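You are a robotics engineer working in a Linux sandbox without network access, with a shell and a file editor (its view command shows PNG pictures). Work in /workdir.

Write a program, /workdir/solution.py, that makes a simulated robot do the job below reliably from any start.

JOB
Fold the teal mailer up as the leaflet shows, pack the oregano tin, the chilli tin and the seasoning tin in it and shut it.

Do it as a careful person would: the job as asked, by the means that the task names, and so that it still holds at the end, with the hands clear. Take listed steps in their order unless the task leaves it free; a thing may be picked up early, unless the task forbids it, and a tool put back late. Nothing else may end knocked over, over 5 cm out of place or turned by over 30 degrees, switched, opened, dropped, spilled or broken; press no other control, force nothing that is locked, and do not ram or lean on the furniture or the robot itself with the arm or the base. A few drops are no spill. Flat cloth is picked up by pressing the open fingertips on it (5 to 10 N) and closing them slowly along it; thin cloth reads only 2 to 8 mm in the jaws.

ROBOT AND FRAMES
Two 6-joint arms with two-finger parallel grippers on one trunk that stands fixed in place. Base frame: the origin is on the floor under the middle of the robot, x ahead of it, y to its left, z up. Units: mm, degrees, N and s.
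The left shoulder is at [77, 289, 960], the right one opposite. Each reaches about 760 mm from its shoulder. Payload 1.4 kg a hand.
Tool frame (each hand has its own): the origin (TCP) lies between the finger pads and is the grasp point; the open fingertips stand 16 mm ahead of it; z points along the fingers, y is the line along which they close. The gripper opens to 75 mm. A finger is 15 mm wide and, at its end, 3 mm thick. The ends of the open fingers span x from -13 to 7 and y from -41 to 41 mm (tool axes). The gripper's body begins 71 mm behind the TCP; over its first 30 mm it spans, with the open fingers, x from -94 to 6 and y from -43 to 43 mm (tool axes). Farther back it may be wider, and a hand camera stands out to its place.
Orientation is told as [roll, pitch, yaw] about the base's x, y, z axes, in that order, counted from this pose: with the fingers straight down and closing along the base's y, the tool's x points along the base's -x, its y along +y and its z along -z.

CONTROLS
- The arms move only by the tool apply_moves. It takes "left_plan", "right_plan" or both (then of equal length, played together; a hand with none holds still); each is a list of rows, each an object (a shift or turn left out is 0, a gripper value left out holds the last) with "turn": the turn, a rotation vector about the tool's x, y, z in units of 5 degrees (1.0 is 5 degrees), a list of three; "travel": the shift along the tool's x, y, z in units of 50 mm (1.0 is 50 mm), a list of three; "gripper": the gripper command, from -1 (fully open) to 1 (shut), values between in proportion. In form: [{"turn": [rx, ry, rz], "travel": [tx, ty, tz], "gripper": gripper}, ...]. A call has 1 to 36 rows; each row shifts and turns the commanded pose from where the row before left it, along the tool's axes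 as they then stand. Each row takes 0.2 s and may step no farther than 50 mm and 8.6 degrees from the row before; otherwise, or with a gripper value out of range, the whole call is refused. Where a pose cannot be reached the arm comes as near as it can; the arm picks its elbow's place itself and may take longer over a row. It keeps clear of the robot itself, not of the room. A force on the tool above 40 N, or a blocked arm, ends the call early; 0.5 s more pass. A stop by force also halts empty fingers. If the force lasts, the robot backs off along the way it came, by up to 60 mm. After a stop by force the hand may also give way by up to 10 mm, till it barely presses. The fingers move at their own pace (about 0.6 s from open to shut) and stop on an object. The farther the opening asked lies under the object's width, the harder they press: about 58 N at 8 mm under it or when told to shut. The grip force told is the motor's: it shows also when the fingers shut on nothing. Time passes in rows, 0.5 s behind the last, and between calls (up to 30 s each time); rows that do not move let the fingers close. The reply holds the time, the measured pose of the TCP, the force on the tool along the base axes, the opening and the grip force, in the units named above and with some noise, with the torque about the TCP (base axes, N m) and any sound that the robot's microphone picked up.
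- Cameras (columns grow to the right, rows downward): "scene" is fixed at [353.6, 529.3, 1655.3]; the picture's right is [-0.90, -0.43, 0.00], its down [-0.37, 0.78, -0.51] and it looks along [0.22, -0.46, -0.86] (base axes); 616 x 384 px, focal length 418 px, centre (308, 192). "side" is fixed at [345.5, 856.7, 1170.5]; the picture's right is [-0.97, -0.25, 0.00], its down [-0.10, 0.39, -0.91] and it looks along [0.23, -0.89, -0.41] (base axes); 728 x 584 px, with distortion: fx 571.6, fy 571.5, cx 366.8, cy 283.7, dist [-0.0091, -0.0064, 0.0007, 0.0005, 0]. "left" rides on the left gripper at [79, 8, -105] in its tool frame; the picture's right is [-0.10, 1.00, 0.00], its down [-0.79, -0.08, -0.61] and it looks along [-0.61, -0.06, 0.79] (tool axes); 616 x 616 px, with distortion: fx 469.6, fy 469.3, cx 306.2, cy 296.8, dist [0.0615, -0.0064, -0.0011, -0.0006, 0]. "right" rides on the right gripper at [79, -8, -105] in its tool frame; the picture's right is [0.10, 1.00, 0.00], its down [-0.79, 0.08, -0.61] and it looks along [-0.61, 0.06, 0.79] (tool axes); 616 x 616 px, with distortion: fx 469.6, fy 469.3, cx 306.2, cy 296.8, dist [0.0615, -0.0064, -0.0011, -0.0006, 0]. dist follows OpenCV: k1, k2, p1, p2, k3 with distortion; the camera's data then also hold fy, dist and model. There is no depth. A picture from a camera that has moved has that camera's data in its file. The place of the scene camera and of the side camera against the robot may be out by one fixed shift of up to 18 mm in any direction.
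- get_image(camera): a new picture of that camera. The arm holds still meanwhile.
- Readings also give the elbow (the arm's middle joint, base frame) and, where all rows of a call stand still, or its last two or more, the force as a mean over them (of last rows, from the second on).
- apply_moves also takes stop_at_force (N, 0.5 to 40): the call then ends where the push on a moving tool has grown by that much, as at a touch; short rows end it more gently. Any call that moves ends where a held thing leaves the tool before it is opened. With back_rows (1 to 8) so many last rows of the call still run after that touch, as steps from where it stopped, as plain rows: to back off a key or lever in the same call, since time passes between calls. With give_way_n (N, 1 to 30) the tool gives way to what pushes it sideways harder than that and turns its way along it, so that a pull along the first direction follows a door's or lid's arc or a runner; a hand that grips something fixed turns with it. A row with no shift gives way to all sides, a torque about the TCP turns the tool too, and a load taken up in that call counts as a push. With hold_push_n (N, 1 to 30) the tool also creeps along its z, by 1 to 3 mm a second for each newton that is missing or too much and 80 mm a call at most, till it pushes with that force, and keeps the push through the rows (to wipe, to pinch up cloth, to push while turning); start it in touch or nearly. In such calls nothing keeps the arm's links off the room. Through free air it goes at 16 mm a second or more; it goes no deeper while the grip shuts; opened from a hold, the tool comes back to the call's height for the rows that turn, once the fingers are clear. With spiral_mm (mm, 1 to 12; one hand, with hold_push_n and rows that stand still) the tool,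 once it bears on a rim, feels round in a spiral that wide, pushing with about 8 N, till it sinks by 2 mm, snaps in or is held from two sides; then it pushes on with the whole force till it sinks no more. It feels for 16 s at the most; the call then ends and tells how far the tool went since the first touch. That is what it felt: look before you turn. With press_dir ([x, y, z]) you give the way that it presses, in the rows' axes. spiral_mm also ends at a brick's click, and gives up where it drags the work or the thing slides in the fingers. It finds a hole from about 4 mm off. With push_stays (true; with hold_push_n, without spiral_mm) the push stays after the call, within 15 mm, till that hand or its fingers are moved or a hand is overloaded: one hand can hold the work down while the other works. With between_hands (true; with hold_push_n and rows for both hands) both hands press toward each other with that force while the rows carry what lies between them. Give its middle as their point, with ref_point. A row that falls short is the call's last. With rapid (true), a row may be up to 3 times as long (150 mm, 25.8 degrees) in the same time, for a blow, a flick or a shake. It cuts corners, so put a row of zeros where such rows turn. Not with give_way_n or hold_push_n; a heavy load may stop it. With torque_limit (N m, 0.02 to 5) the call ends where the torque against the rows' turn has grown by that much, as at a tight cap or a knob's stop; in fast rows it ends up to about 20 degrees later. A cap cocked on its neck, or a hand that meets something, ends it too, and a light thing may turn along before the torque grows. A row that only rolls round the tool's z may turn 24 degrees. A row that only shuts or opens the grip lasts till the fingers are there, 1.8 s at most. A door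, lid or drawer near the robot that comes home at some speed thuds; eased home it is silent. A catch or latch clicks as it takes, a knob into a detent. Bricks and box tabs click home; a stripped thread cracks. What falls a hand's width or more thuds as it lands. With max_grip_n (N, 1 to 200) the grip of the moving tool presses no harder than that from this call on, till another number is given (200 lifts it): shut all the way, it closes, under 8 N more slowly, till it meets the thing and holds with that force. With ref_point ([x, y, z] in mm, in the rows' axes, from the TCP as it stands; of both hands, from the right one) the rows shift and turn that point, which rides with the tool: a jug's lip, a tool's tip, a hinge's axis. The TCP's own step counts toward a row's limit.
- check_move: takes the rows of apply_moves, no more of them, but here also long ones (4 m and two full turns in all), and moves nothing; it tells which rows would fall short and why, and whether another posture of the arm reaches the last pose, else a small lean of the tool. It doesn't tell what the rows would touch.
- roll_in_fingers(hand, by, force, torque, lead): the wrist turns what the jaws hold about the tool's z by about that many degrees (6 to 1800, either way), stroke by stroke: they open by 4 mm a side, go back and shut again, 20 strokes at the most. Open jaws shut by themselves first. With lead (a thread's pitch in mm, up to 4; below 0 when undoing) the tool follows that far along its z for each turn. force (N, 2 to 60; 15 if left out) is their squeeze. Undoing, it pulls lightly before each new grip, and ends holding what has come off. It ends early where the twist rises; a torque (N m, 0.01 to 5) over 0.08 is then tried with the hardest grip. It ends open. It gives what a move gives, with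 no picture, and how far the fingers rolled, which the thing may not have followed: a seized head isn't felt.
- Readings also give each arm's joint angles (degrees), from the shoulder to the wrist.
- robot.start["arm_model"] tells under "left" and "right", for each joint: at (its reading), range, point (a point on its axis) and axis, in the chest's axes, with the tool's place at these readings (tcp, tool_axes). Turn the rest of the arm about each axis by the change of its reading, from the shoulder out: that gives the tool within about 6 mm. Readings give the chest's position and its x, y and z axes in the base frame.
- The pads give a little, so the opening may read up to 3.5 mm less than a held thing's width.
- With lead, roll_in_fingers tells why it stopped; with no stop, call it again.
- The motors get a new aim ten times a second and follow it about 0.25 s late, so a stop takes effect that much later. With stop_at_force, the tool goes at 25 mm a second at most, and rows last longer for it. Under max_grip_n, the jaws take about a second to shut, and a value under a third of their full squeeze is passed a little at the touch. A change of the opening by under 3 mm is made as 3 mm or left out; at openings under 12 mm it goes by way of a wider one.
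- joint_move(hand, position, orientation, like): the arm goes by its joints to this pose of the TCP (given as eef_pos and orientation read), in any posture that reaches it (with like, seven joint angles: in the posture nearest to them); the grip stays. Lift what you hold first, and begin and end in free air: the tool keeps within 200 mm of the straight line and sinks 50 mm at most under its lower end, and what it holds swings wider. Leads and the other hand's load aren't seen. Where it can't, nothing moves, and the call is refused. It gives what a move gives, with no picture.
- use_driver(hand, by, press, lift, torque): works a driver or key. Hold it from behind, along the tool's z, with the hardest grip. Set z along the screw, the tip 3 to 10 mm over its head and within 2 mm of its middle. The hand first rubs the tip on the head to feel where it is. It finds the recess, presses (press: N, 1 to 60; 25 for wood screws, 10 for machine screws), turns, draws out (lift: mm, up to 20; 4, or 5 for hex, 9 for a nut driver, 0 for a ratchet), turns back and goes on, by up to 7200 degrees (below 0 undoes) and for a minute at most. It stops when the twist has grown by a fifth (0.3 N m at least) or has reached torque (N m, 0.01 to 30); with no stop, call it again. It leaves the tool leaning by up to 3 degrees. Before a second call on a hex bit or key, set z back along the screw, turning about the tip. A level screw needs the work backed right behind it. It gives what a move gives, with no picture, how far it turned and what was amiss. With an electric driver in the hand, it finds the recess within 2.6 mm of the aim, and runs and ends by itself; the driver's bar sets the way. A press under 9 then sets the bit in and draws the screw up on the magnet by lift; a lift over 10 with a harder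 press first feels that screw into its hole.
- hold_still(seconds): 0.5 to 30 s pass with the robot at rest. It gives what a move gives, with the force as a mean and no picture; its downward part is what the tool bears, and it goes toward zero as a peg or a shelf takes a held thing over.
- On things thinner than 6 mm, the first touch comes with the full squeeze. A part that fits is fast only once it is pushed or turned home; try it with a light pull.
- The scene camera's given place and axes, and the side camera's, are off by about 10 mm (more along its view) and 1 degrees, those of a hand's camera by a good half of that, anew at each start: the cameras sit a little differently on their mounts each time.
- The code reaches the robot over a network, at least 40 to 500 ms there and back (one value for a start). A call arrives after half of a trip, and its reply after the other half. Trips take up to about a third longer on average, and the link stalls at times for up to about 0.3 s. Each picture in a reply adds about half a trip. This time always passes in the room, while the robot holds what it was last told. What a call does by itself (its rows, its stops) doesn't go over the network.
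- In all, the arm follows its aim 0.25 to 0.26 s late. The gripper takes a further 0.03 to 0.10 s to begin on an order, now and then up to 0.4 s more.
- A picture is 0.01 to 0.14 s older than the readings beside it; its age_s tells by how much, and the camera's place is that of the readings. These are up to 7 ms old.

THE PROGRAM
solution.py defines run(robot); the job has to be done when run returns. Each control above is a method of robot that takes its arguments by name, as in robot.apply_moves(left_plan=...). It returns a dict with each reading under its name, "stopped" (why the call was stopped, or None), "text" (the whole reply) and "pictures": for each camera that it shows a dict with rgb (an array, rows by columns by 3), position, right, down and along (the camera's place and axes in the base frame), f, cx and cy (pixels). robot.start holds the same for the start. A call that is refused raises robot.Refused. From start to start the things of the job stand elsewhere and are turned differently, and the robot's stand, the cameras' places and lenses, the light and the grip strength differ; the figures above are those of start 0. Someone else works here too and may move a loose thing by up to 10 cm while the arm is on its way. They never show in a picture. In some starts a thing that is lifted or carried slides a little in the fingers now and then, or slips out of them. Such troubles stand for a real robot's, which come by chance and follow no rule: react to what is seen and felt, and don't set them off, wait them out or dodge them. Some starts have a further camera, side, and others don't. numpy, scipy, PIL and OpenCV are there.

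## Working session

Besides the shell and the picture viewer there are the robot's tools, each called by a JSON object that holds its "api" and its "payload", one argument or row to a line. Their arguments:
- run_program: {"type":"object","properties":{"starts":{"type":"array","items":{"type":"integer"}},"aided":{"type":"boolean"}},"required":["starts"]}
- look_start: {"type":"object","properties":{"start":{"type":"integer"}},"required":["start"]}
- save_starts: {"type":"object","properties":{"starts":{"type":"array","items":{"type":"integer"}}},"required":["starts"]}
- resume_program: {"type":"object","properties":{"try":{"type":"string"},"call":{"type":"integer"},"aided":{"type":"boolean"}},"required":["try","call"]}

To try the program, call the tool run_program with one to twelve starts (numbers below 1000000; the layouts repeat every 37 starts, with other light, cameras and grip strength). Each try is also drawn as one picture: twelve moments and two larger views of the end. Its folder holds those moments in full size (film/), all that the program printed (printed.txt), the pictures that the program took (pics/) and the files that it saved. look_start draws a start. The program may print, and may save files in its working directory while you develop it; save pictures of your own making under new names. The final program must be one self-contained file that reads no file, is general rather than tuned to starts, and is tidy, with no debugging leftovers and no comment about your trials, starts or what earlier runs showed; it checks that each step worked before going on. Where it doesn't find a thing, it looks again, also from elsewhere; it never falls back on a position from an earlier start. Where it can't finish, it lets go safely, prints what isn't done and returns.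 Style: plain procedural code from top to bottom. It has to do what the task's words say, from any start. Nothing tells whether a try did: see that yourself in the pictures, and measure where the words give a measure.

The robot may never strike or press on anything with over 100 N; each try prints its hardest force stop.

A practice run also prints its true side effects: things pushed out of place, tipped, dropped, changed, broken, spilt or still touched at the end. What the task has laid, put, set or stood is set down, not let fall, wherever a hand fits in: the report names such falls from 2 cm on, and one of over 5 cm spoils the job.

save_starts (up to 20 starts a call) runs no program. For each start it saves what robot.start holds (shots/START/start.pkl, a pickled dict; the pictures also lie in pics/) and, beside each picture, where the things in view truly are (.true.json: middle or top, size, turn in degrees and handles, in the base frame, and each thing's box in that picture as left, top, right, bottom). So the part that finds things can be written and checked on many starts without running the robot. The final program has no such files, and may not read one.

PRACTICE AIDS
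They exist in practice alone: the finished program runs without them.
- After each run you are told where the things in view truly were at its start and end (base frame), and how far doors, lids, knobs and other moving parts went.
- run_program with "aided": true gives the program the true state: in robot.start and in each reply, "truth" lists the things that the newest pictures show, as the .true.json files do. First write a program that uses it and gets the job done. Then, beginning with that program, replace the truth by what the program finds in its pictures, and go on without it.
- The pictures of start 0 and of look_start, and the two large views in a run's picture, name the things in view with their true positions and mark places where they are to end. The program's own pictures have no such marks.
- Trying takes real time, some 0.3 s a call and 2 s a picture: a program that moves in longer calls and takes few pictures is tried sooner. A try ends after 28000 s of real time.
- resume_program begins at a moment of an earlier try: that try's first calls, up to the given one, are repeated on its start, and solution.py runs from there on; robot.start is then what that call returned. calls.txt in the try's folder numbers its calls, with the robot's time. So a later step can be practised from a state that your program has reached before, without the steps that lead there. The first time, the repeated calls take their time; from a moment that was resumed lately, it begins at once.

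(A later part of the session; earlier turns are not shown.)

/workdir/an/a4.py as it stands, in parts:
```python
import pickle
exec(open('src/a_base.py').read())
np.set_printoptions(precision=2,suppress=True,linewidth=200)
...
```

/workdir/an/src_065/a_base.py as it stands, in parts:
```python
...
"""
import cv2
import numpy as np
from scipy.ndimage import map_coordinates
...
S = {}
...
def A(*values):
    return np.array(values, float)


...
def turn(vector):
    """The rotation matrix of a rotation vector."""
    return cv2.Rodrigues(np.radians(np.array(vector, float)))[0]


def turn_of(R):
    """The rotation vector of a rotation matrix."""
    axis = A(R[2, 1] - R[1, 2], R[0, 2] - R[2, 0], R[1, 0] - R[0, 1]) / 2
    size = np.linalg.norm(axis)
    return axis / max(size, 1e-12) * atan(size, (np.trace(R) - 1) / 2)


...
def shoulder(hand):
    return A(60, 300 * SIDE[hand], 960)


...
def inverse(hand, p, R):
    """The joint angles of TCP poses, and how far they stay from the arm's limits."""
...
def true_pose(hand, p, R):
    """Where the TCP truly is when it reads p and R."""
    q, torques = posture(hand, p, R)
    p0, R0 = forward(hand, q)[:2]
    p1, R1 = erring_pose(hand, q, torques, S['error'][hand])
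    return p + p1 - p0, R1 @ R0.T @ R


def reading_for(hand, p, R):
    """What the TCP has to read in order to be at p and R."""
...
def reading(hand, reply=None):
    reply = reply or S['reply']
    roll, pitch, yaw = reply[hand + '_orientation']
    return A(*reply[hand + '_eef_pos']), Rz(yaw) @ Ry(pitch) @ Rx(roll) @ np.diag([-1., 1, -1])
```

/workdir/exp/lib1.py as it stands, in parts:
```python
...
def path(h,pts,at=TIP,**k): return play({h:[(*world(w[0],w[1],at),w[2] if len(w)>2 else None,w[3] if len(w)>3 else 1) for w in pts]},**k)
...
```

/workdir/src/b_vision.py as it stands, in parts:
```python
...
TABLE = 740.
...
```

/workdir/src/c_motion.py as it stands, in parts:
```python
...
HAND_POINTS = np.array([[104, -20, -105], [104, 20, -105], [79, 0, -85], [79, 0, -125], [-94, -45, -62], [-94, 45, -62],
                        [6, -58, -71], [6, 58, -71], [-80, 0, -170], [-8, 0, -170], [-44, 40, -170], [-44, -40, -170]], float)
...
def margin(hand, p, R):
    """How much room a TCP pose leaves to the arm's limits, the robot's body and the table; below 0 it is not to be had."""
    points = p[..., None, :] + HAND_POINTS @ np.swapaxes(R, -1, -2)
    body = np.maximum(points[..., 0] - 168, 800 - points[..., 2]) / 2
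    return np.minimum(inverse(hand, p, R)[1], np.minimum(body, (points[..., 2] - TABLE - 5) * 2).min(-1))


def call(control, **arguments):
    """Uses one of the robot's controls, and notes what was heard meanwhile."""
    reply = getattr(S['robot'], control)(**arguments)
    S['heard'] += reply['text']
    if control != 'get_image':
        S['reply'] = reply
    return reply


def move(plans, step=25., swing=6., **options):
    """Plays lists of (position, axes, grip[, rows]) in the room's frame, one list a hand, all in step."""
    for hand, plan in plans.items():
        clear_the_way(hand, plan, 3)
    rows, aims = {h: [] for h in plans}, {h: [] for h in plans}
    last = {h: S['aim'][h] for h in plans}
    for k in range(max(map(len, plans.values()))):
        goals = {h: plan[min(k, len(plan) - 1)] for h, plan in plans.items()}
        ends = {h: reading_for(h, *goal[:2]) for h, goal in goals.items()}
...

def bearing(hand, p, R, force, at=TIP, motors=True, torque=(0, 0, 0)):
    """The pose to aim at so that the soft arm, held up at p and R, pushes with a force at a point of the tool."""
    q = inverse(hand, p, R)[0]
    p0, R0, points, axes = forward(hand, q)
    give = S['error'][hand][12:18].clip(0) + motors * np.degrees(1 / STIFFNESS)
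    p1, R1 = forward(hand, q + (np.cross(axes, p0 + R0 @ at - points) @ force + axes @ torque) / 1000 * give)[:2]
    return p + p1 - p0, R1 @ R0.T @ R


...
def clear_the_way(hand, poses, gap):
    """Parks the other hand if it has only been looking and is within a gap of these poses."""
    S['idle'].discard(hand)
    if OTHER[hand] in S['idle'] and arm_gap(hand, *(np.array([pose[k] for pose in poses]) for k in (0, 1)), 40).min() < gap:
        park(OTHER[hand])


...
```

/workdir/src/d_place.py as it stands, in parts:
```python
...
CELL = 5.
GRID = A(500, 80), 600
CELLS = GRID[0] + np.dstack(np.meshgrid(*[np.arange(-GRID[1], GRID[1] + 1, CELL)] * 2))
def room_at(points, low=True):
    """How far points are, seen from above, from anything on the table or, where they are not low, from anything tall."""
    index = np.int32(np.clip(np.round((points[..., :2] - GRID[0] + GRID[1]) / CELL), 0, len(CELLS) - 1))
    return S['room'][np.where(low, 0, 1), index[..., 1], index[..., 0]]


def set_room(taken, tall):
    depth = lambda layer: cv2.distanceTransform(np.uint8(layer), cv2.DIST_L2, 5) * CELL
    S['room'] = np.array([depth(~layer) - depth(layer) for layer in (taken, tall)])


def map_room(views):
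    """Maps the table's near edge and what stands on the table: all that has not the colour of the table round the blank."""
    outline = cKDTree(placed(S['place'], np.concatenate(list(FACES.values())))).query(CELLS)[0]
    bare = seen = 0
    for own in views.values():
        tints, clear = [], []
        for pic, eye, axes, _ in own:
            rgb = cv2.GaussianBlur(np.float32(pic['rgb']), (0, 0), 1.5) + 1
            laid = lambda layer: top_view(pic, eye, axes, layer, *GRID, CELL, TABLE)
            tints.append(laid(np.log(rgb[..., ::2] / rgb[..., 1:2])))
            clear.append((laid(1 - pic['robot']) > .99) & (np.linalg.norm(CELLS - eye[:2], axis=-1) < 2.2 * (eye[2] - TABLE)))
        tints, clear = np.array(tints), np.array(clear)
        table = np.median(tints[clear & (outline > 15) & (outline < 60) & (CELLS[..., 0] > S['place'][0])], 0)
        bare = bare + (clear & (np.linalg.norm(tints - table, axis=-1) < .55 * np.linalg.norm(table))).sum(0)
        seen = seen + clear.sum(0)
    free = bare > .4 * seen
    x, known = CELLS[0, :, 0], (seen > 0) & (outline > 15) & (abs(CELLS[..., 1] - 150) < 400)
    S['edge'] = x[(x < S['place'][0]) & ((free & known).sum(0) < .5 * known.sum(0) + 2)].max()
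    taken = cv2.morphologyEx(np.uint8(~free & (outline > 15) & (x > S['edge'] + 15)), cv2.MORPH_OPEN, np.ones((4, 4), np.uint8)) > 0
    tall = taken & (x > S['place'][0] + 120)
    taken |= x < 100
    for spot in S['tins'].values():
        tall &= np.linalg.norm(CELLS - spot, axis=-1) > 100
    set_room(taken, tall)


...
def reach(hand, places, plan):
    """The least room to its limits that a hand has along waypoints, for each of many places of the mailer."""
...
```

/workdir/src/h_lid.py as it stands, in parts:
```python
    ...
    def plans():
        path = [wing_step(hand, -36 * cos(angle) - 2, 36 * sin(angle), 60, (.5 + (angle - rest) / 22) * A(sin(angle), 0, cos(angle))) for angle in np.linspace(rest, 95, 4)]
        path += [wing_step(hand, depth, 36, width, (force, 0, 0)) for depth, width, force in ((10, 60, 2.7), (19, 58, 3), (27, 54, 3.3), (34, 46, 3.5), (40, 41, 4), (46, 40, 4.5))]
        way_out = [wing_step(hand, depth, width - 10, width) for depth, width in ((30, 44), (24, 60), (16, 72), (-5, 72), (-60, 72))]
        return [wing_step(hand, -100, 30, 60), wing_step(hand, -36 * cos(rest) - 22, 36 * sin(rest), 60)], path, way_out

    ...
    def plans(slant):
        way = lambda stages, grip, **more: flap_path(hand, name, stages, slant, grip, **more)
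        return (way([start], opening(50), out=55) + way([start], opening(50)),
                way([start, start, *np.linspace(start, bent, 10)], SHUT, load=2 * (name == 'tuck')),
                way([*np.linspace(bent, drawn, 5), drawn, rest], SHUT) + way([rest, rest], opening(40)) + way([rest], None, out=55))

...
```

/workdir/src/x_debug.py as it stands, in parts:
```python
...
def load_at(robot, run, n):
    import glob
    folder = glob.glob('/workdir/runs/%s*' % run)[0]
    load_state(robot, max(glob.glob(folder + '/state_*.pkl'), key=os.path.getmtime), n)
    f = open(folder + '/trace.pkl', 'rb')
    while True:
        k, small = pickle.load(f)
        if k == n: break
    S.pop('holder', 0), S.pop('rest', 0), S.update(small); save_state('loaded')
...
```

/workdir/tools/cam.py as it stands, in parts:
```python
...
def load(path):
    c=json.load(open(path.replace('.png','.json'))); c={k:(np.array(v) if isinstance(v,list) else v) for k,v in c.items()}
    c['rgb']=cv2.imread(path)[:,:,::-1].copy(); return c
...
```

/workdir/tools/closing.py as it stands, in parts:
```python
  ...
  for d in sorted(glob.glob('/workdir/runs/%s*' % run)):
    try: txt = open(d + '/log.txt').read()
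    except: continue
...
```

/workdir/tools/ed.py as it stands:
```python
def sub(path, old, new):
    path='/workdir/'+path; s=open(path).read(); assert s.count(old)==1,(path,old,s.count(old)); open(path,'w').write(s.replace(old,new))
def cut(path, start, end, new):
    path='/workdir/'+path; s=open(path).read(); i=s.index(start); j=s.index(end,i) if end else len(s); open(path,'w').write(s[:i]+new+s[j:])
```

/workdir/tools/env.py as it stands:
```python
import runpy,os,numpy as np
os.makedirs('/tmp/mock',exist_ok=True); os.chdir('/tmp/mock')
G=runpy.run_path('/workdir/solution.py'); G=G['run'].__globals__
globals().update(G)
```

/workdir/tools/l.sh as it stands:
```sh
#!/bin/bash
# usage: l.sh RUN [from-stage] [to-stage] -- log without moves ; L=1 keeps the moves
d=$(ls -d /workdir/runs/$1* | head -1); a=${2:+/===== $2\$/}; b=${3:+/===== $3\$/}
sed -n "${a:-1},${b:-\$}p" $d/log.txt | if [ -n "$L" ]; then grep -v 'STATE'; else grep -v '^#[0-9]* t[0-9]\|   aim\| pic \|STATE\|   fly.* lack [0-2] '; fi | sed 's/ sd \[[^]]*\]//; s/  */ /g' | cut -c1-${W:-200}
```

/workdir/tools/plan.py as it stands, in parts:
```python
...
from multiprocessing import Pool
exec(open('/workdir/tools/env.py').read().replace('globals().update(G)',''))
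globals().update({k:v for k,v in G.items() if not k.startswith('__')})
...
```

View /workdir/view/a.png

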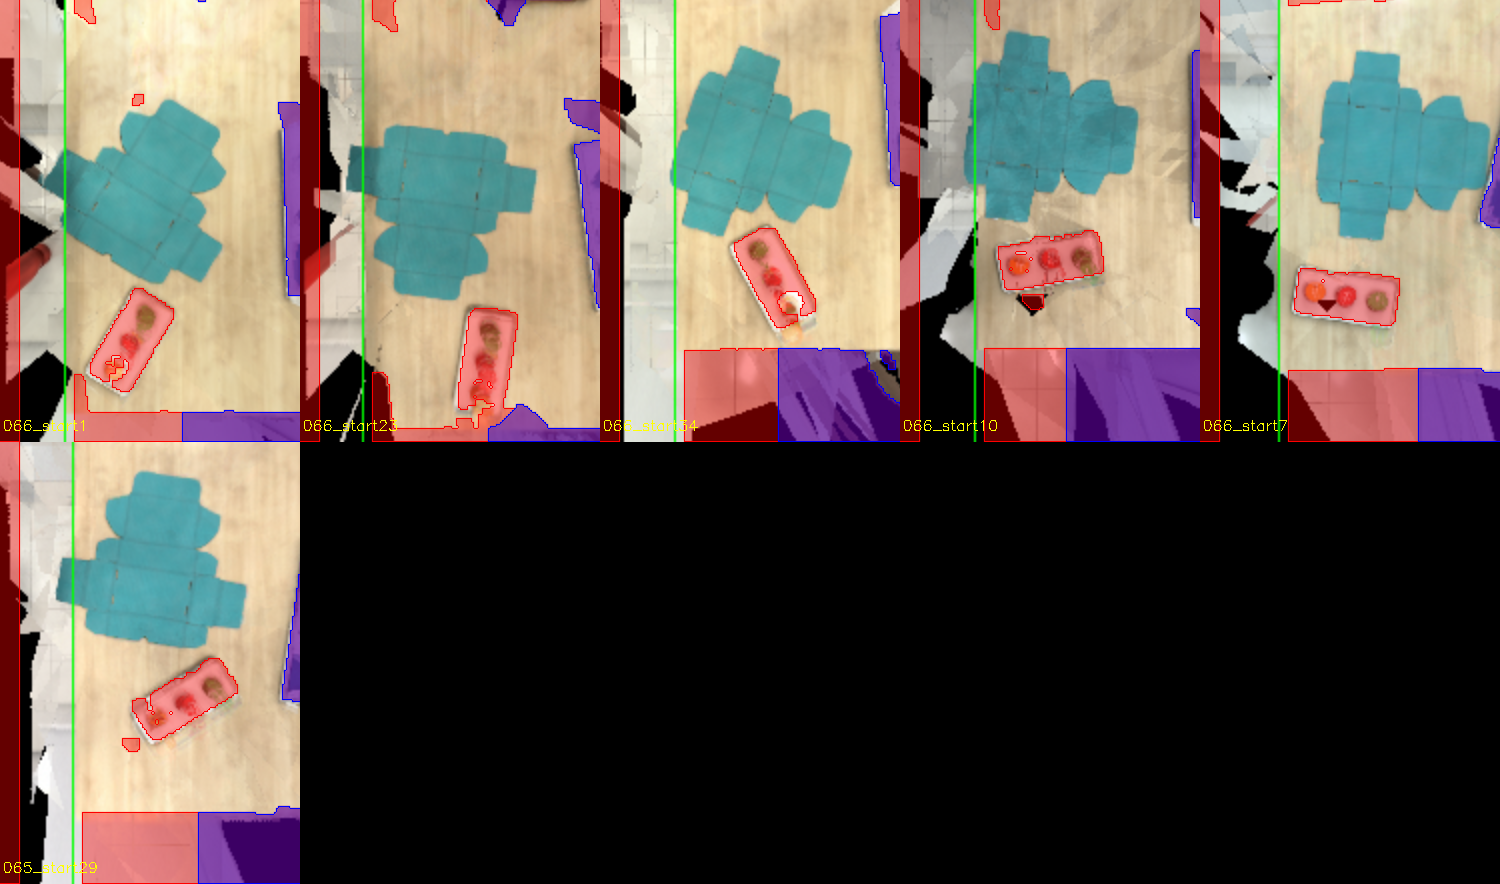

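```bash
cd /workdir; cat > /tmp/t6.py <<'E'
exec(open('/workdir/tools/env.py').read())
import pickle,glob,re
for d in sorted(glob.glob('/workdir/runs/06[2-6]_start*')):
    rows=[(int(l.split()[0][1:]),l) for l in open(d+'/log.txt') if "robot's body" in l or 'would meet the rob' in l]
    st=glob.glob(d+'/state_*.pkl')
    if not rows or not st or not os.path.exists(d+'/trace.pkl'): continue
    S.update(pickle.load(open(max(st,key=os.path.getmtime),'rb')))
    T={}; f=open(d+'/trace.pkl','rb')
    try:
        while True: k,s=pickle.load(f); T[k]=s
    except EOFError: pass
    last=None
    for n,l in rows:
        h=re.search(r'(left|right) hand out of reach',l).group(1)
        if n not in T: continue
        p,R=T[n]['aim'][h]; cam=p+R@A(89,0,-118)
        if last is not None and np.linalg.norm(cam-last)<8: continue
        last=cam
        pts=p+HAND_POINTS@R.T
        print(d[-11:],n,h,'cam',cam.round(),'minx',pts[pts[:,0].argmin()].round(),'body %.0f'%(np.maximum(pts[:,0]-168,800-pts[:,2]).min()/2),'true-read',(true_pose(h,p,R)[0]-p).round(),l[l.index('(row'):][:12],l[l.index('short by'):].strip()[:34])
E
python3 /tmp/t6.py; awk '/===== back/{c++} c==1' runs/066_start34/log.txt | head -12 | cut -c1-300
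```

```text
062_start49 106 right cam [185. -59. 854.] minx [171. -68. 831.] body 1 true-read [-5. -4. -8.] (row 6: the  short by 6.0 mm and 1.0 degrees) s
064_start13 509 right cam [ 75.  82. 875.] minx [ 69.  62. 855.] body -43 true-read [ 7. -3. -7.] (row 4: the  short by 12.0 mm and 0.0 degrees)
/066_start1 125 right cam [ 190. -104.  842.] minx [ 173. -101.  820.] body 2 true-read [ 9.  5. 13.] (row 5: the  short by 8.0 mm and 0.0 degrees)
/066_start1 126 right cam [ 191. -120.  855.] minx [ 174. -117.  833.] body 3 true-read [ 9.  4. 12.] (row 10: the short by 12.0 mm and 0.0 degrees)
/066_start1 159 right cam [ 190. -134.  864.] minx [ 173. -130.  842.] body 3 true-read [ 9.  3. 11.] (row 23: the short by 9.0 mm and 0.0 degrees)
/066_start1 166 right cam [ 191. -130.  857.] minx [ 173. -127.  834.] body 3 true-read [ 9.  3. 12.] (row 1: the  short by 10.0 mm and 0.0 degrees)
066_start34 138 right cam [191. 114. 834.] minx [181. 108. 809.] body 6 true-read [  2.  -5. -10.] (row 8: the  short by 15.0 mm and 2.0 degrees)
066_start34 226 right cam [184. 104. 834.] minx [174.  98. 809.] body 3 true-read [  2.  -5. -10.] (row 6: the  short by 3.0 mm and 1.0 degrees)
===== back
#136 t304 L[-103.1  293.8  183.8] F[-1. -2.  1.] w0.0 g45 | M[364 169 742] y-9 t0  
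   fly right size 45 lack 0 ends [ 5.5 20.6] ['hover', 'hold', 'raise_back_wall']
#137 t311 R[-31.4 -22.3  58.6] F[ 4.  7. -3.] w0.0 g39 | M[364 169 742] y-9 t0  
#138 t314 R[-32.1 -23.6   2.7] F[1. 2. 4.] w0.0 g38 | M[364 169 741] y-9 t0  right hand out of reach, approached as far as the arm can: row 8 (row 8: the arm would meet the robot's body; short by 15.0 mm and 2.0 degrees)
#139 t316 L[-31.6 287.2  52.9] F[ 1. -0.  1.] w32.0 g0 | M[364 169 741] y-9 t0  
#140 look 97/112 m72 [-3.3  0.6 -0.6] sd [2.  1.2 0.3] back=-0(0.6) lid=0(1.0) tuck=-0(1.6) | M[364 169 741] y-9 t0 
prise 0 gap 0.1 M[364 169 741] y-9 t0 
#141 t318 L[-30.9 286.2  51.2] F[-0.  1. -0.] w32.0 g0 R[-29.  -24.4   2.5] F[2. 3. 4.] w0.0 g39 | M[364 169 741] y-9 t0  right hand out of reach, approached as far as the arm can: row 1 (row 1: the arm would meet the robot's body; short by 24.0 mm and 4.0 degrees)
#142 t319 L[-12.  342.2  82.6] F[-0.  1. -2.] w32.0 g0 | M[364 169 741] y-9 t0  
   fly left size 45 lack 0 ends [83.8 46.1] ['hover', 'prise', 'raise_back_wall']
#143 t322 L[-29.5 290.2  53.3] F[0. 1. 3.] w32.0 g0 | M[364 169 741] y-9 t0  
```

```bash
cd /workdir; L=1 W=170 tools/l.sh 066_start23 layout back | sed -n 1,30p; L=1 W=170 tools/l.sh 065_start23 layout | head -20;  cat > /tmp/t7.py <<'E'
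import re,glob,numpy as np
wrap=lambda a:(a+180)%360-180
ap=lambda a,b:np.hypot(*(a-b)[:2])+2.2*abs(wrap(a[2]-b[2]))
num=lambda s:np.array(list(map(float,s.split())))
out=[]
for d in sorted(glob.glob('/workdir/runs/06[3-6]_start*')):
    at=None;pu=None
    for l in open(d+'/log.txt'):
        if l.startswith('at '):
            new=num(re.findall(r'\[([^]]*)\]',l)[0])
            if pu is not None:
                out.append((d[-11:],pu[0],pu[1].round(),at.round(),round(ap(at,pu[2])),round(ap(at,new)),round(ap(new,pu[2]))))
            at=new;pu=None
        if l.startswith('push '):
            v=re.findall(r'\[([^]]*)\]',l); pu=(l.split()[1],num(v[0]),num(v[2]))
print(len(out),sum(o[1]=='right' for o in out))
for o in out:
    if o[5]<.6*o[4] and not ('start23' in o[0] and o[5]<5): print(*o)
e=np.array([o[4:] for o in out]); print(np.percentile(e[:,2],[25,50,75,90]))
E
python3 /tmp/t7.py
```

```text
===== layout
goal [395. 135. -11.] best 19.0 edge 205.0
#73 t159 L[ 58.1 13.1 214.5] F[ 3. -1. -3.] w0.0 g39 | M[388 127 741] y172 t0 
#74 look 161/162 m77 [-0.1 -0. 0. ] | M[388 127 741] y172 t0 
at [398.1 131.1 172.7] -169.5
push right [ 82. 259.2] [1. 0.] 1 [439.7 138.1 206.2] 11
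#75 t164 L[ 137.1 -332.5 184.5] F[-4. -3. 2.] w0.0 g38 | M[388 127 741] y172 t0 
 fly right size 45 lack 0 ends [ 5.5 44.9] ['push', 'lay_out', 'run']
#76 t169 R[ 93.9 261.1 47.8] F[-2. -2. -1.] w0.0 g43 | M[388 127 741] y172 t0 
#77 t176 R[-99.2 260.8 55.4] F[-4. -5. -2.] w0.0 g43 | M[402 126 742] y-177 t0 
#78 t182 R[359.9 423.1 181.8] F[ 1. -4. -4.] w0.0 g43 | M[402 126 742] y-177 t0 
#79 t187 L[ 68.9 35.3 186. ] F[-1. 4. 1.] w0.0 g39 | M[402 126 742] y-177 t0 
#80 look 175/179 m88 [ 26.2 -6.2 -23.3] | M[402 126 742] y-177 t0 
at [413.5 132. 182.9] -160.8
push right [ 82. 259.2] [1. 0.] 1 [453.2 146.2 216.4] 11
#81 t193 L[ 92.8 -353.5 183.9] F[ 4. 3. -3.] w0.0 g39 | M[402 126 742] y-177 t0 
#82 t196 R[ 95.8 261.5 50.3] F[3. 3. 1.] w0.0 g44 | M[402 126 742] y-177 t0 
#83 t203 R[-98.1 259.3 54.7] F[-2. -3. -2.] w0.0 g43 | M[404 127 742] y-176 t0 
#84 t207 R[444.9 354.2 184.5] F[-2. -1. -2.] w0.0 g43 | M[404 127 742] y-176 t0 
#85 t212 L[ 51.8 24.2 215.8] F[-1. -5. -2.] w0.0 g39 | M[404 127 742] y-176 t0 
#86 look 156/167 m83 [ 38.6 -10.6 -32. ] | M[404 127 742] y-176 t0 
at [415.8 131.9 184.4] -159.1
push right [ 82. 259.2] [1. 0.] 1 [455.1 147.1 217.8] 11
#87 t217 L[ 85.8 -355.4 184.2] F[ 4. 4. -2.] w0.0 g39 | M[404 127 742] y-176 t0 
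#88 t221 R[ 95.6 262.8 50.1] F[5. 4. 2.] w0.0 g43 | M[404 127 742] y-176 t0 
#89 t228 R[-98.1 258.6 54.2] F[ 1. -0. -1.] w0.0 g43 | M[407 127 742] y-175 t0 
#90 t232 R[455.4 342. 183.6] F[-2. -1. -3.] w0.0 g43 | M[407 127 742] y-175 t0 
#91 t236 L[ 50.3 23.1 215.6] F[-0. -5. -3.] w0.0 g39 | M[407 127 742] y-175 t0 
#92 look 157/165 m81 [ 37.9 -11. -32. ] | M[407 127 742] y-175 t0 
at [418.4 132.5 185.8] -159.7
===== layout
goal [395. 135. -11.] best 19.0 edge 205.0
#73 t167 L[ 59. 14.3 214.8] F[ 8. -3. -3.] w0.0 | M[388 127 741] y172 t0 
#74 look 161/162 m83 [ 0. 0.1 -0.1] | M[388 127 741] y172 t0 
at [397.8 130.8 172.7] -169.3
push right [ 81.4 274.5] [1. 0.2] 1 [432. 124.5 205.7] 11
#75 t174 L[ 137. -332.3 184.9] F[-2. -5. 1.] w0.0 | M[388 127 741] y172 t0 
 fly right size 45 lack 0 ends [ 5.5 44.2] ['push', 'lay_out', 'run']
#76 t179 R[ 92.1 276.8 49.2] F[-2. -4. -3.] w0.0 | M[388 127 741] y172 t0 
#77 t186 R[-102.2 288.9 56.1] F[ 1. 1. -2.] w0.0 | M[390 128 741] y174 t0 
#78 t193 R[342. 418.4 184.2] F[-3. 1. 2.] w0.0 | M[390 128 741] y174 t0 
#79 t198 L[ 69.7 35.7 186.1] F[ 0. -6. -1.] w0.0 | M[390 128 741] y174 t0 
#80 look 7/197 m464 [ 39. -16.4 -43.1] | M[390 128 741] y174 t0 
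#81 t201 L[ 46.6 73.5 218.9] F[ 0. -5. -1.] w0.0 | M[390 128 741] y174 t0 
186 42
/063_start2 left [-140.  181.] [375. 250.  -7.] 58 17 42
/063_start6 left [-64. 291.] [455. 124. -33.] 103 20 84
/063_start6 left [-64. 291.] [452. 110. -30.] 86 20 67
064_start13 right [191. -55.] [397.  94. -75.] 156 87 71
064_start13 right [ 132. -114.] [452.  40.  -8.] 91 53 40
064_start15 right [  88. -122.] [392. 125. -40.] 82 36 63
064_start15 left [  88. -122.] [384.  81. -19.] 41 24 18
064_start15 left [125. 148.] [392.  94. -15.] 17 10 8
064_start19 right [ 118. -118.] [391. 119. -19.] 35 20 19
064_start20 left [222. -54.] [333. 249. -78.] 146 81 69
065_start22 right [ 132. -114.] [436.  13. -28.] 91 48 49
065_start25 right [ 132. -114.] [421. 159. -16.] 23 5 18
065_start27 right [176. -56.] [276. -14. -64.] 164 85 80
066_start23 right [ 82. 259.] [398. 131. 173.] 116 38 78
066_start23 right [ 82. 259.] [414. 132. 183.] 116 6 110
066_start23 right [ 82. 259.] [416. 132. 184.] 116 6 110
066_start23 right [ 82. 259.] [418. 132. 186.] 116 6 110
066_start31 left [-128.  153.] [289. 231. -59.] 80 10 71
066_start31 left [  72. -122.] [408.  76. -16.] 21 11 10
066_start36 right [  56. -122.] [442. 125. -56.] 131 51 98
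/066_start7 left [125. 148.] [454. 139.  13.] 17 4 13
[12.   18.   35.75 79.  ]
```

```bash
cd /workdir; rm -rf an/src_066; cp -r src an/src_066; grep -n "room_at(\|margin(" src/*.py | grep -v "^src/x_"; cat src/g_tins.py
```

```text
src/c_motion.py:32:def margin(hand, p, R):
src/c_motion.py:134:    things = np.minimum(np.maximum(room_at(balls), balls[..., 2] - TABLE - 25), room_at(balls, False))
src/c_motion.py:136:    return np.minimum(np.minimum(gaps, arm_gap(hand, p, R, width)), 2.5 * margin(hand, p, R))
src/c_motion.py:272:    free = (points[..., 0].max(1) < origin[0] + 190) & (points[..., 2].min(1) > TABLE + 60) & (margin(hand, p, R) > 12)
src/d_place.py:10:def room_at(points, low=True):
src/d_place.py:60:    return np.minimum(room_at(placed(places, points), points[:, 2] < 35).min(-1), places[..., 0] - S['edge'] - 60)
src/d_place.py:71:        room = room_at(points, points[..., 2] < TABLE + 35).min(-1)
src/d_place.py:72:        least = np.minimum(least, np.minimum(margin(hand, p, R), room))
src/d_place.py:131:                able = fine & (room_at(p) > 25) & (p[..., 0] > S['edge'] + 8) & (margin(hand, p, R) > 6)
src/g_tins.py:32:    point = A(*spot, TABLE + 13 + 4 * (room_at(spot) < 5))
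src/g_tins.py:37:    score = np.minimum(np.minimum(inverse('right', p, R)[1], margin('right', p + 45 * (Z - R[..., 2]), R)), 12)


# ---------------------------------------------------------------- the tins

BERTHS = dict(zip(TINS, (A(-46, 16), A(46, 16), A(0, -14))))
PAD = A(-2, 0, 7)
SLANT = 31


def spot_tin(view, name, near, reach):
    """Notes where a view shows a tin; tells whether it does."""
    spot, score = match_tin(view, name, A(*near), reach)
    LOG('#%d tin' % DBG['n'], name, spot, '%.2f' % score, 'true', DBG['T'].get(name, {}).get('centre'))
    if score > .24:
        S['tins'][name] = spot
    return score > .24


def search_tin(name):
    """Looks for a tin where it was last seen, in the box and then all over the right half of the table."""
    for sight in (A(.1, 0, -1), A(.6, .2, -1)):
        for spot in [S['tins'].get(name, A(430, -220)), A(600, -180), A(450, -40), S['place'][:2], A(360, -280), A(560, -330)]:
            survey('right', A(*spot, TABLE), sight, 380., None)
            if spot_tin(snap('right'), name, spot, 240):
                return
    raise GiveUp('the %s is not to be found' % name)


def tin_grasp(name):
    """The best way to take a tin by its sides: the point for the pads, the tool's axes, its slant and the room that it has."""
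    spot = S['tins'][name]
    point = A(*spot, TABLE + 13 + 4 * (room_at(spot) < 5))
    around, slant = (a.reshape(-1, 1) for a in np.meshgrid(np.arange(0, 360, 6), (10, 17, 24, SLANT, 35, 39, 42)))
    camera = X * cos(around) + Y * sin(around)
    R = tool_axes(-Z * cos(slant) - camera * sin(slant), camera)
    p = point - R @ PAD
    score = np.minimum(np.minimum(inverse('right', p, R)[1], margin('right', p + 45 * (Z - R[..., 2]), R)), 12)
    score = np.minimum(score, clearance('right', p + 30 * Z, R, 62) + 5)
    for other in set(S['tins']) - {name}:
        for side in (-33, 33):
            score = np.minimum(score, np.linalg.norm(spot + side * R[:, :2, 1] - S['tins'][other], axis=1) - 20)
    best = np.argmax(score - .12 * abs(slant[:, 0] - SLANT) + .5 * camera @ unit(shoulder('right') - point))
    LOG('grasp', name, point, around[best], slant[best], '%.1f' % score[best])
    return point, R[best], slant[best, 0], score[best]


def settle(hand, p, R):
    """Goes to a pose, and makes up for what the joints' friction leaves over; gives the pose that was aimed at."""
    aim = p
    for _ in range(3):
        move({hand: [(aim, R, None, 2)]}, step=15.)
        miss = p - true_pose(hand, *reading(hand))[0]
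        if np.linalg.norm(miss) < 2:
            break
        aim = aim + np.clip(.8 * miss, -6, 6)
    return aim


def draw_tin(name):
    """Draws a tin toward the right shoulder with the fingertips on its top, the hand stretched out on its side."""
    top = A(*S['tins'][name], TABLE + 22)
    out = unit((top - shoulder('right')) * (1, 1, 0))
    R = max((tool_axes(lean(out, 54), side * np.cross(Z, out)) for side in (1, -1)), key=lambda R: clearance('right', top + 10 * Z - R @ TIP, R))
    pose = lambda drawn, height, press: bearing('right', top - drawn * out + height * Z - R @ TIP, R, -press * (Z + .5 * out * (drawn > 0)))
    fly('right', *pose(0, 45, 0), SHUT)
    move({'right': [(*pose(*stage), SHUT, 5) for stage in ((0, 4, 0), (0, 0, 5), (32, 0, 5), (32, 6, 0), (32, 60, 0))]})
    search_tin(name)


def take_tin(name):
    """Takes a tin once two looks on the way agree on its place; gives the hand's slant, or None if it holds nothing."""
    point, R, slant, room = tin_grasp(name)
    if room < 2 and np.linalg.norm(point - shoulder('right')) > 650:
        return draw_tin(name)
    for back in (45, 20):
        (fly if back > 20 else lambda hand, *pose: move({hand: [pose]}))('right', point - R @ PAD + back * (Z - R[:, 2]), R, opening(64))
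        if not spot_tin(snap('right'), name, point[:2], 150):
            search_tin(name)
            return None
        if np.linalg.norm(S['tins'][name] - point[:2]) > 12:
            return None
        point[:2] = S['tins'][name]
    aim = settle('right', point - R @ PAD + 20 * Z, R)
    S['taken'] = aim - 20 * Z, R
    move({'right': [(*S['taken'], None, 3)]})
    move({'right': [(*S['taken'], SHUT, 7)]}, max_grip_n=30)
    move({'right': [(aim + 25 * Z, R, None if holds_tin() else opening(64), 4)]})
    return slant if holds_tin() else None


def holds_tin():
    return 38 < S['reply']['right_width'] < 51 and S['reply']['right_grasp_force'] > 5


def packing_step(name, height, slant=SLANT):
    """The held tin over its berth, with the hand leaning away from the lid."""
    return step_to((*BERTHS[name], height), tool_axes(lean(Y, slant), -Y), at=PAD)


def look_in(name):
    """Looks down into the box at a tin's berth; gives the view."""
    return inspect('right', A(*BERTHS[name], 20), A(-.15, .3, -.95), {'lid': 5.}, slack=(8., 3.), above=False)


def put_tin(name, slant):
    """Sets the held tin down on the floor of the box; it is let go only when it has got there."""
    for _ in range(4):
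        own = np.clip(slant, SLANT - 4, SLANT + 3)
        tilt, w = abs(slant - own), packing_step(name, 105, own)
        hover('right', w['point'], w['axes'], None, PAD)
        if not holds_tin():
            return
        p, R = in_room((*BERTHS[name], 7 + 23.5 * sin(tilt) + 9 * cos(tilt)), w['axes'], PAD)
        aim = settle('right', p + 24 * Z, R) - 24 * Z
        above = lambda: true_pose('right', *reading('right'))[0][2] - p[2]
        if above() < 34:
            move({'right': [(*bearing('right', aim, R, -2 * Z), None, 5)]})
        LOG('   above %.1f' % above())
        if above() < 9:
            move({'right': [(aim, R, opening(57), 5)]})
        sweep({'right': [w]})
        if not holds_tin():
            return
        look_in(name)
    raise GiveUp('the %s does not go into the box' % name)


def packed(name, slack):
    """Whether a tin lies near enough to its berth."""
    return np.linalg.norm(S['tins'][name] - placed(S['place'], BERTHS[name][None])[0]) < slack


def pack():
    """Packs the three tins, one after the other."""
    park('left')
    if 'holder' in S:
        make_way('right', [[packing_step(name, height) for name in TINS for height in (16, 105)]], {'left': gripping_path('left', 'side')})
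        drop_wall()
    look_lid('right', {})
    for name in TINS:
        if name not in S['tins']:
            search_tin(name)
        for attempt in range(9):
            if packed(name, 8 + attempt):
                break
            slant = take_tin(name)
            if slant is not None:
                put_tin(name, slant)
                if not spot_tin(look_in(name), name, S['place'][:2], 150):
                    search_tin(name)
        else:
            raise GiveUp('the %s cannot be packed' % name)
    move({'right': [(*true_pose('right', *S['aim']['right']), None)]}, max_grip_n=200)
```

```bash
cd /workdir; cat src/h_lid.py
```

```text
# ---------------------------------------------------------------- the lid

def wing_step(hand, depth, front, width, force=(0, 0, 0)):
    """Open fingers astride a wing's crease: the front fingertip so far in from the crease and so far in front of the lid."""
    s, tilt = -SIDE[hand], panel_poses(S['angles'])['lid'][0]
    axes = tool_axes(tilt @ A(-s * sin(66), -cos(66), 0), s * X)
    return step_to(on('lid', {}, (87 - depth) * s, 180, CARD / 2 + front), axes, opening(width), 2, tilt @ (A(-s, 0, 1) * force),
                   fingertip(axes, width - 2, tilt[:, 2]) - 5 * X)


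def fold_wing(hand, end):
    """Squeezes a bent wing far in and holds it there, so that it springs back to about square."""
    name, rest = 'wing ' + hand[0].upper(), S['angles']['wing ' + hand[0].upper()]

    def plans():
        path = [wing_step(hand, -36 * cos(angle) - 2, 36 * sin(angle), 60, (.5 + (angle - rest) / 22) * A(sin(angle), 0, cos(angle))) for angle in np.linspace(rest, 95, 4)]
        path += [wing_step(hand, depth, 36, width, (force, 0, 0)) for depth, width, force in ((10, 60, 2.7), (19, 58, 3), (27, 54, 3.3), (34, 46, 3.5), (40, 41, 4), (46, 40, 4.5))]
        way_out = [wing_step(hand, depth, width - 10, width) for depth, width in ((30, 44), (24, 60), (16, 72), (-5, 72), (-60, 72))]
        return [wing_step(hand, -100, 30, 60), wing_step(hand, -36 * cos(rest) - 22, 36 * sin(rest), 60)], path, way_out

    way_in, path, way_out = plans()
    make_way(hand, [way_in + path + way_out])
    press_down(12)
    hover(hand, way_in[0]['point'], way_in[0]['axes'], way_in[0]['grip'], way_in[0]['at'])
    braced(hand, way_in)
    swing(hand, path, 10)
    for angle in (end - 10, end, end):
        tip = tip_now(hand, path[-1]['at'], 4 * SIDE[hand] * X)[0]
        depth = np.clip(87 + SIDE[hand] * (tip - given(tip))[0], 15, 50)
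        front = min(depth * sin(angle) / -cos(angle) - 1.45 / cos(angle), 53.5 * sin(angle) + 1.3)
        braced(hand, [{**wing_step(hand, depth, front, front + 1, (4, 0, 0)), 'rows': 3}])
        LOG('   depth %.1f front %.1f' % (depth, front))
    call('hold_still', seconds=6)
    braced(hand, way_out)
    S['angles'][name] = 88


def flap_path(hand, name, stages, slant, grip, out=0., load=0.):
    """The way of the fingers that hold a wing or the tuck flap; a stage is the lid's slope and the flap's angle."""
    s, path = -SIDE[hand], []
    for slope, angle in stages:
        angles = {**lid_at(slope), name: angle}
        axes = panel_poses({**S['angles'], **angles})[name][0] @ tool_axes(A(-s * sin(slant), -cos(slant), 0), s * X)
        point = on(name, angles, *((38 * s, 258) if name == 'tuck' else (108 * s, 184)), CARD / 2) - out * axes[:, 2]
        path.append(step_to(point, axes, grip, 2, -load * min(angle / 30, 1) * inward('lid', angles)))
    return path


def crease_flap(hand, name):
    """Takes a wing or the tuck flap between the fingers and bends it, and leaves the lid about upright."""
    start = S['angles']['back'] + S['angles']['lid'] - 90, S['angles'].get(name, 0)
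    bent, drawn, rest = ((-36, 100), (9, 54), (-3, 52)) if name == 'tuck' else ((min(start[0], -12), 100), (-10, 54), (-10, 54))

    def plans(slant):
        way = lambda stages, grip, **more: flap_path(hand, name, stages, slant, grip, **more)
        return (way([start], opening(50), out=55) + way([start], opening(50)),
                way([start, start, *np.linspace(start, bent, 10)], SHUT, load=2 * (name == 'tuck')),
                way([*np.linspace(bent, drawn, 5), drawn, rest], SHUT) + way([rest, rest], opening(40)) + way([rest], None, out=55))

    slants = (28, 44) if name == 'tuck' else (45, 60)
    way_in, path, way_out = plans(slants[make_way(hand, [sum(plans(slant), []) for slant in slants])])
    press_down(12)
    hover(hand, way_in[0]['point'], way_in[0]['axes'], way_in[0]['grip'])
    braced(hand, way_in + path)
    call('hold_still', seconds=3)
    braced(hand, way_out)
    S['angles'].update({**lid_at(rest[0]), name: rest[1]})


def lid_at(slope):
    """The lid's crease when the lid is so far forward of upright."""
    return {'lid': slope + 90 - S['angles']['back']}


def look_lid(hand, free, guesses=({},)):
    """Looks at the box and its lid from above and the hand's own side."""
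    guesses = [{**guess, 'lid': S['angles']['lid'] + more} for guess in guesses for more in (-10, 10, 0)]
    inspect(hand, A(0, 30, 90), A(.5 * SIDE[hand], .45, -.75), {'back': 2., 'lid': 8., **free}, guesses)


def square_wing(hand):
    """Bends the wing at the hand's own end until it stands square to the lid."""
    name, end = 'wing ' + hand[0].upper(), 150
    look_lid(hand, {name: 4.})
    for _ in range(6):
        if S['angles'][name] < 35:
            crease_flap(hand, name)
        else:
            fold_wing(hand, end)
            end += 3
        look_lid(hand, {name: 8.}, [{name: angle} for angle in (0, 50, 70, 90)])
        if S['angles'][name] > 84:
            return
    raise GiveUp('the %s wing does not stay in' % hand)


def bend_tuck():
    take_hold('right', 'side', ('left', 'side'))
    for _ in range(3):
        crease_flap('left', 'tuck')
        look_lid('left', {'tuck': 8., 'wing L': 3.}, [{'tuck': angle} for angle in (0, 30, 55)])
        if S['angles']['tuck'] > 42:
            return
    raise GiveUp('the tuck flap does not bend')


def astride(rake):
    """The left hand's axes with its fingers astride the lid's front edge."""
    return Rx(rake) @ tool_axes(lean(X, 20), -X)


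def closing_path(stages):
    """The way of the open fingers that bring the lid down, one on the tuck flap and one, but for a gap, on the lid."""
    path = []
    for slope, tuck, gap in stages:
        rake, angles = max(slope + tuck / 2 - 90, -slope / 2), {**lid_at(slope), 'tuck': tuck}
        width = min((38 * sin(tuck) + 2 - 2 * cos(tuck)) / cos(slope - rake) + gap, 73)
        across = max(tuck - 50, 6) / 13
        along = (np.interp(slope, (-10, 15, 60), (40, 100, 150)) - across * (38 + 114 * cos(tuck))) / (114 * sin(tuck))
        force = panel_poses({**S['angles'], **angles})['tuck'][0] @ (0, along, across) if gap > 0 else A(0, 1, -2.6)
        path.append(step_to(on('tuck', angles, 15, 274, -.5), astride(rake), opening(width), 3, force, fingertip(astride(rake), width - 2, -Y) + 5 * X))
    return path


def pressing_path(slope, rake, width, spot):
    """The way of the rear finger, at a spot of the lid, while the front finger swings clear and the lid is pressed home."""
    stages = [(slope, angle, width, 3) for angle in np.linspace(rake, 8, 5)[1:]] + [(slope, 8, wide, 3) for wide in np.linspace(width, 68, 4)[1:]]
    stages += [(angle, 8, 68, force) for angle, force in zip(np.linspace(slope, 92, 6)[1:], (4, 6, 8, 10, 13))]
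    return [step_to(on('lid', lid_at(angle), *spot), astride(rake), opening(width), 2, -force * Z, fingertip(astride(rake), width - 2, Y) + 5 * X)
            for angle, rake, width, force in stages]


def lid_slope():
    return S['angles']['back'] + S['angles']['lid'] - 90


def see_lid(stages, above):
    """Reads the lid's slope and the tuck flap's angle from the right, where the hand is out of the left arm's way."""
    inspect('right', A(0, -10, 80), A(-.72, .36, -.6), {'lid': 8., 'tuck': 7.}, [{**lid_at(slope), 'tuck': tuck} for slope, tuck in stages], ASTRAY, 395., above)
    park('right')


def fork_lid(top):
    """Bends the tuck flap in and takes it and the lid, at a slope, between the fingers; gives the aim's last shift.

    With the lid steep the table takes the push; with the lid half down the right hand has to press on a side wall meanwhile.
    """
    slope, tuck = lid_slope(), S['angles']['tuck']
    path = closing_path([(slope + (top - slope) * share, tuck + (112 - tuck) * bent, gap) for share, bent, gap in
                         ((0, .02, 30), (.25, .08, 30), (.5, .16, 30), (.75, .27, 28), (.9, .42, 24), (1, .58, 20), (1, .74, 15), (1, .88, 10), (1, 1, 7), (1, 1, 7))])
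    if top > 24:
        hold('right', step_to((92, -35, 64), tool_axes(lean(Y - X, 50), -X - Y)), 8)
    hover('left', path[0]['point'] + 25 * Z, path[0]['axes'], path[0]['grip'], path[0]['at'])
    shift = swing('left', closing_path([(top + 4, 115, 0)]), 3.5, swing('left', path, 10))
    if top > 24:
        let_go(40)
    S['angles'].update(**lid_at(top), tuck=115)
    return shift


def tuck_in():
    """Brings the lid down till the tuck flap is inside the box; gives the way on from there, or the way to let go if it is not."""
    top, place = max(lid_slope() + 2, 20), S['place']
    shift, path = fork_lid(top), closing_path(np.linspace((top + 4, 115, 0), (70, 118, 0), 8))
    see_lid([(top + more, tuck) for more in (-8, 8, 0) for tuck in (62, 115)], False)
    if S['angles']['tuck'] < 77 or apart(S['place'], place) > 30:
        return [{**path[0], 'grip': OPEN}]
    S['place'], w = place, path[-1]
    swing('left', path[1:] + [w], 3.5, shift)
    if tip_now('left', w['at'])[0][2] > w['point'][2] + 14:
        return [{**w, 'grip': OPEN}]
    S['angles'].update(**lid_at(69), tuck=112)
    width, (turned, shift) = 37.5 * (1 - w['grip']), panel_poses(S['angles'])['lid']
    spot = (tip_now('left', fingertip(w['axes'], width - 2, Y) + 5 * X, w['force'])[0] - shift) @ turned
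    return pressing_path(69, turn_of(w['axes'] @ astride(0).T)[0], width, (*spot[:2], -.5))


def shut_lid():
    """Brings the lid down with its wings and tuck flap inside the walls, and presses it home."""
    start = closing_path([(lid_slope(), S['angles']['tuck'], 30)])[0]
    way_down = closing_path([(15, 70, 28), (20, 112, 7), (50, 117, 0), (70, 118, 0)]) + pressing_path(69, 39, 40, (15, 200))
    if 'holder' in S:
        make_way('left', [[{**start, 'point': start['point'] + 25 * Z}] + way_down])
        drop_wall()
    park('right')
    for _ in range(3):
        look_lid('left', {'tuck': 5., 'wing L': 3., 'wing R': 3.})
        if lid_slope() < 66:
            path = tuck_in()
            save_state('n'); path = SPOIL(path)
        else:
            path = pressing_path(lid_slope(), 8, 68, (15, 200, -.5))[6:]
            hover('left', path[0]['point'] + 25 * Z, path[0]['axes'], path[0]['grip'], path[0]['at'])
        for w in path:
            sweep({'left': [w]})
        if len(path) > 1:
            call('hold_still', seconds=12)
        sweep({'left': [{**path[-1], 'force': np.zeros(3), 'point': path[-1]['point'] + height * Z, 'rows': 5} for height in (6, 100)]})
        park('left')
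        see_lid(((15, 60), (30, 65), (45, 68), (72, 100), (82, 94), (90, 90)), True)
        if lid_slope() > 82:
            return
    raise GiveUp('the lid does not shut')
```

```bash
cd /workdir; cat > /tmp/e1.py <<'E'
exec(open('/workdir/tools/ed.py').read())
sub('src/a_base.py','import cv2\n','import re\n\nimport cv2\n')
cut('src/c_motion.py','def margin(hand, p, R):','def call(control','''def margin(hand, p, R):
    """How much room a TCP pose leaves to the arm's limits, the robot's body and the table; below 0 it is not to be had."""
    points = p[..., None, :] + HAND_POINTS @ np.swapaxes(R, -1, -2)
    tilt = turn(S['error'][hand][21:24])
    own = lambda point: shoulder(hand) + (point - shoulder(hand) - S['error'][hand][18:21]) @ tilt
    body = ((own(points) - (174, 0, 800))[..., ::2] * (.5, -.5)).max(-1)
    return np.minimum(inverse(hand, own(p), tilt.T @ R)[1], np.minimum(body, (points[..., 2] - TABLE - 5) * 2).min(-1))


''')
cut('src/c_motion.py','def move(plans','def bearing(','''def rows_along(start, aims):
    """The rows that take a hand from a pose through others, each with its grip."""
    return [{'travel': (R0.T @ (p - p0) / 50).tolist(), 'turn': (turn_of(R0.T @ R) / 5).tolist(), **({} if grip is None else {'gripper': float(grip)})}
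            for (p0, R0, *_), (p, R, grip) in zip([start] + aims, aims)]


def steps_between(start, end, step, swing):
    return max(np.linalg.norm(end[0] - start[0]) / step, np.linalg.norm(turn_of(start[1].T @ end[1])) / swing)


def move(plans, step=25., swing=6., **options):
    """Plays lists of (position, axes, grip[, rows]) in the room's frame, one list a hand, all in step; tells whether it got through.

    It goes on after a row that falls only a little short.
    """
    for hand, plan in plans.items():
        clear_the_way(hand, plan, 3)
    aims = {h: [S['aim'][h]] for h in plans}
    for k in range(max(map(len, plans.values()))):
        goals = {h: plan[min(k, len(plan) - 1)] for h, plan in plans.items()}
        ends = {h: reading_for(h, *goal[:2]) for h, goal in goals.items()}
        count = int(np.ceil(max(max(steps_between(aims[h][-1], ends[h], step, swing), *goals[h][3:], 1) for h in plans) - 1e-6))
        for h in plans:
            (p, R), (end, axes) = aims[h][-1][:2], ends[h]
            aims[h] += [(p + share * (end - p), R @ turn(share * turn_of(R.T @ axes)), goals[h][2]) for share in np.linspace(0, 1, count + 1)[1:]]
    aims = {h: own[1:] for h, own in aims.items()}
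    while any(aims.values()):
        left = max(map(len, aims.values()))
        size = int(np.ceil(left / np.ceil(left / 36)))
        reply = call('apply_moves', **{h + '_plan': rows_along(S['aim'][h], aims[h][:size]) for h in plans}, **options)
        short = {h: int(row) for h, row in re.findall(r'(left|right) hand out of reach.*?row (\\d+)', reply['text']) if h in plans}
        size = min(short.values(), default=size)
        for h in plans:
            S['aim'][h] = reading(h) if reply['stopped'] or h in short else aims[h][size - 1][:2]
        if reply['stopped'] or any(steps_between(S['aim'][h], aims[h][size - 1], 45 - step, 8.5 - swing) > 1 for h in short):
            return False
        aims = {h: own[size:] for h, own in aims.items()}
    return True


''')
sub('src/c_motion.py',"balls[..., 2] - TABLE - 25), room_at(balls, False))","balls[..., 2] - TABLE - 25), room_at(balls, np.inf))")
cut('src/d_place.py','def room_at(','def set_room(','''def room_at(points, height=0.):
    """How far points are, seen from above, from anything on the table that reaches their height; low things are lowest at their rims."""
    index = np.int32(np.clip(np.round((points[..., :2] - GRID[0] + GRID[1]) / CELL), 0, len(CELLS) - 1))
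    anything, tall = S['room'][:, index[..., 1], index[..., 0]]
    return np.minimum(anything + 4 * np.maximum(height - 12, 0), tall)


''')
sub('src/d_place.py',"points[:, 2] < 35).min(-1)","points[:, 2]).min(-1)")
sub('src/d_place.py',"room_at(points, points[..., 2] < TABLE + 35)","room_at(points, points[..., 2] - TABLE)")
sub('src/d_place.py',"""    taken = cv2.morphologyEx(np.uint8(~free & (outline > 15) & (x > S['edge'] + 15)), cv2.MORPH_OPEN, np.ones((4, 4), np.uint8)) > 0
    tall = taken & (x > S['place'][0] + 120)
    taken |= x < 100
    for spot in S['tins'].values():
        tall &= np.linalg.norm(CELLS - spot, axis=-1) > 100
    set_room(taken, tall)
""","""    tins = np.min([np.linalg.norm(CELLS - spot, axis=-1) for spot in S['tins'].values()], 0, initial=np.inf)
    taken = np.uint8(~free & (outline > 15) & (x > S['edge'] + 15) | (tins < 40))
    _, patches, sizes, _ = cv2.connectedComponentsWithStats(cv2.morphologyEx(taken, cv2.MORPH_OPEN, np.ones((4, 4), np.uint8)))
    taken = (patches > 0) & (sizes[patches, cv2.CC_STAT_AREA] > (60 / CELL) ** 2)
    set_room(taken | (x < 100), taken & (x > S['place'][0] + 120) & (tins > 100))
""")
E
python3 /tmp/e1.py; grep -h -m3 -A1 -B3 "out of reach" runs/066_start33/calls.txt | cut -c1-200 | head; grep -n "\.min(\[\|initial" src/d_place.py; python3 -c "
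import numpy as np; print(np.min([],0,initial=np.inf), np.__version__)"; grep -h "out of reach" runs/06*_start*/log.txt | sed 's/.*\(\(left\|right\) hand out of reach\)/\1/' | grep -c "rows\|, row\|; row"; grep -h "out of reach" runs/06*_start*/log.txt | sed 's/.*as the arm can: //' | sed 's/[0-9][0-9.]*/N/g' | cut -c1-90 | sort | uniq -c | sort -rn | head -20
```

```text
40:    tins = np.min([np.linalg.norm(CELLS - spot, axis=-1) for spot in S['tins'].values()], 0, initial=np.inf)
81:    return np.min([room_for(places, card_points(S['angles'], 5))] + [reach(hand, places, plan) for hand, plan in plans.items()], 0)
inf 2.3.5
0
     79 row N (row N: joint N at its end (N is at the shoulder); short by N mm and N degrees)
     57 row N (row N: the arm would meet the robot's body; short by N mm and N degrees)
     54 row N (row N: the arm would meet the other arm; short by N mm and N degrees)
     16 row N (row N: the arm can't take that pose from this posture; short by N mm and N degrees)
      8 row N (row N: the arm is stretched; short by N mm and N degrees)
      1 row N (row N: the arm would meet the robot's body; short by N mm and N degrees) stopped in
```

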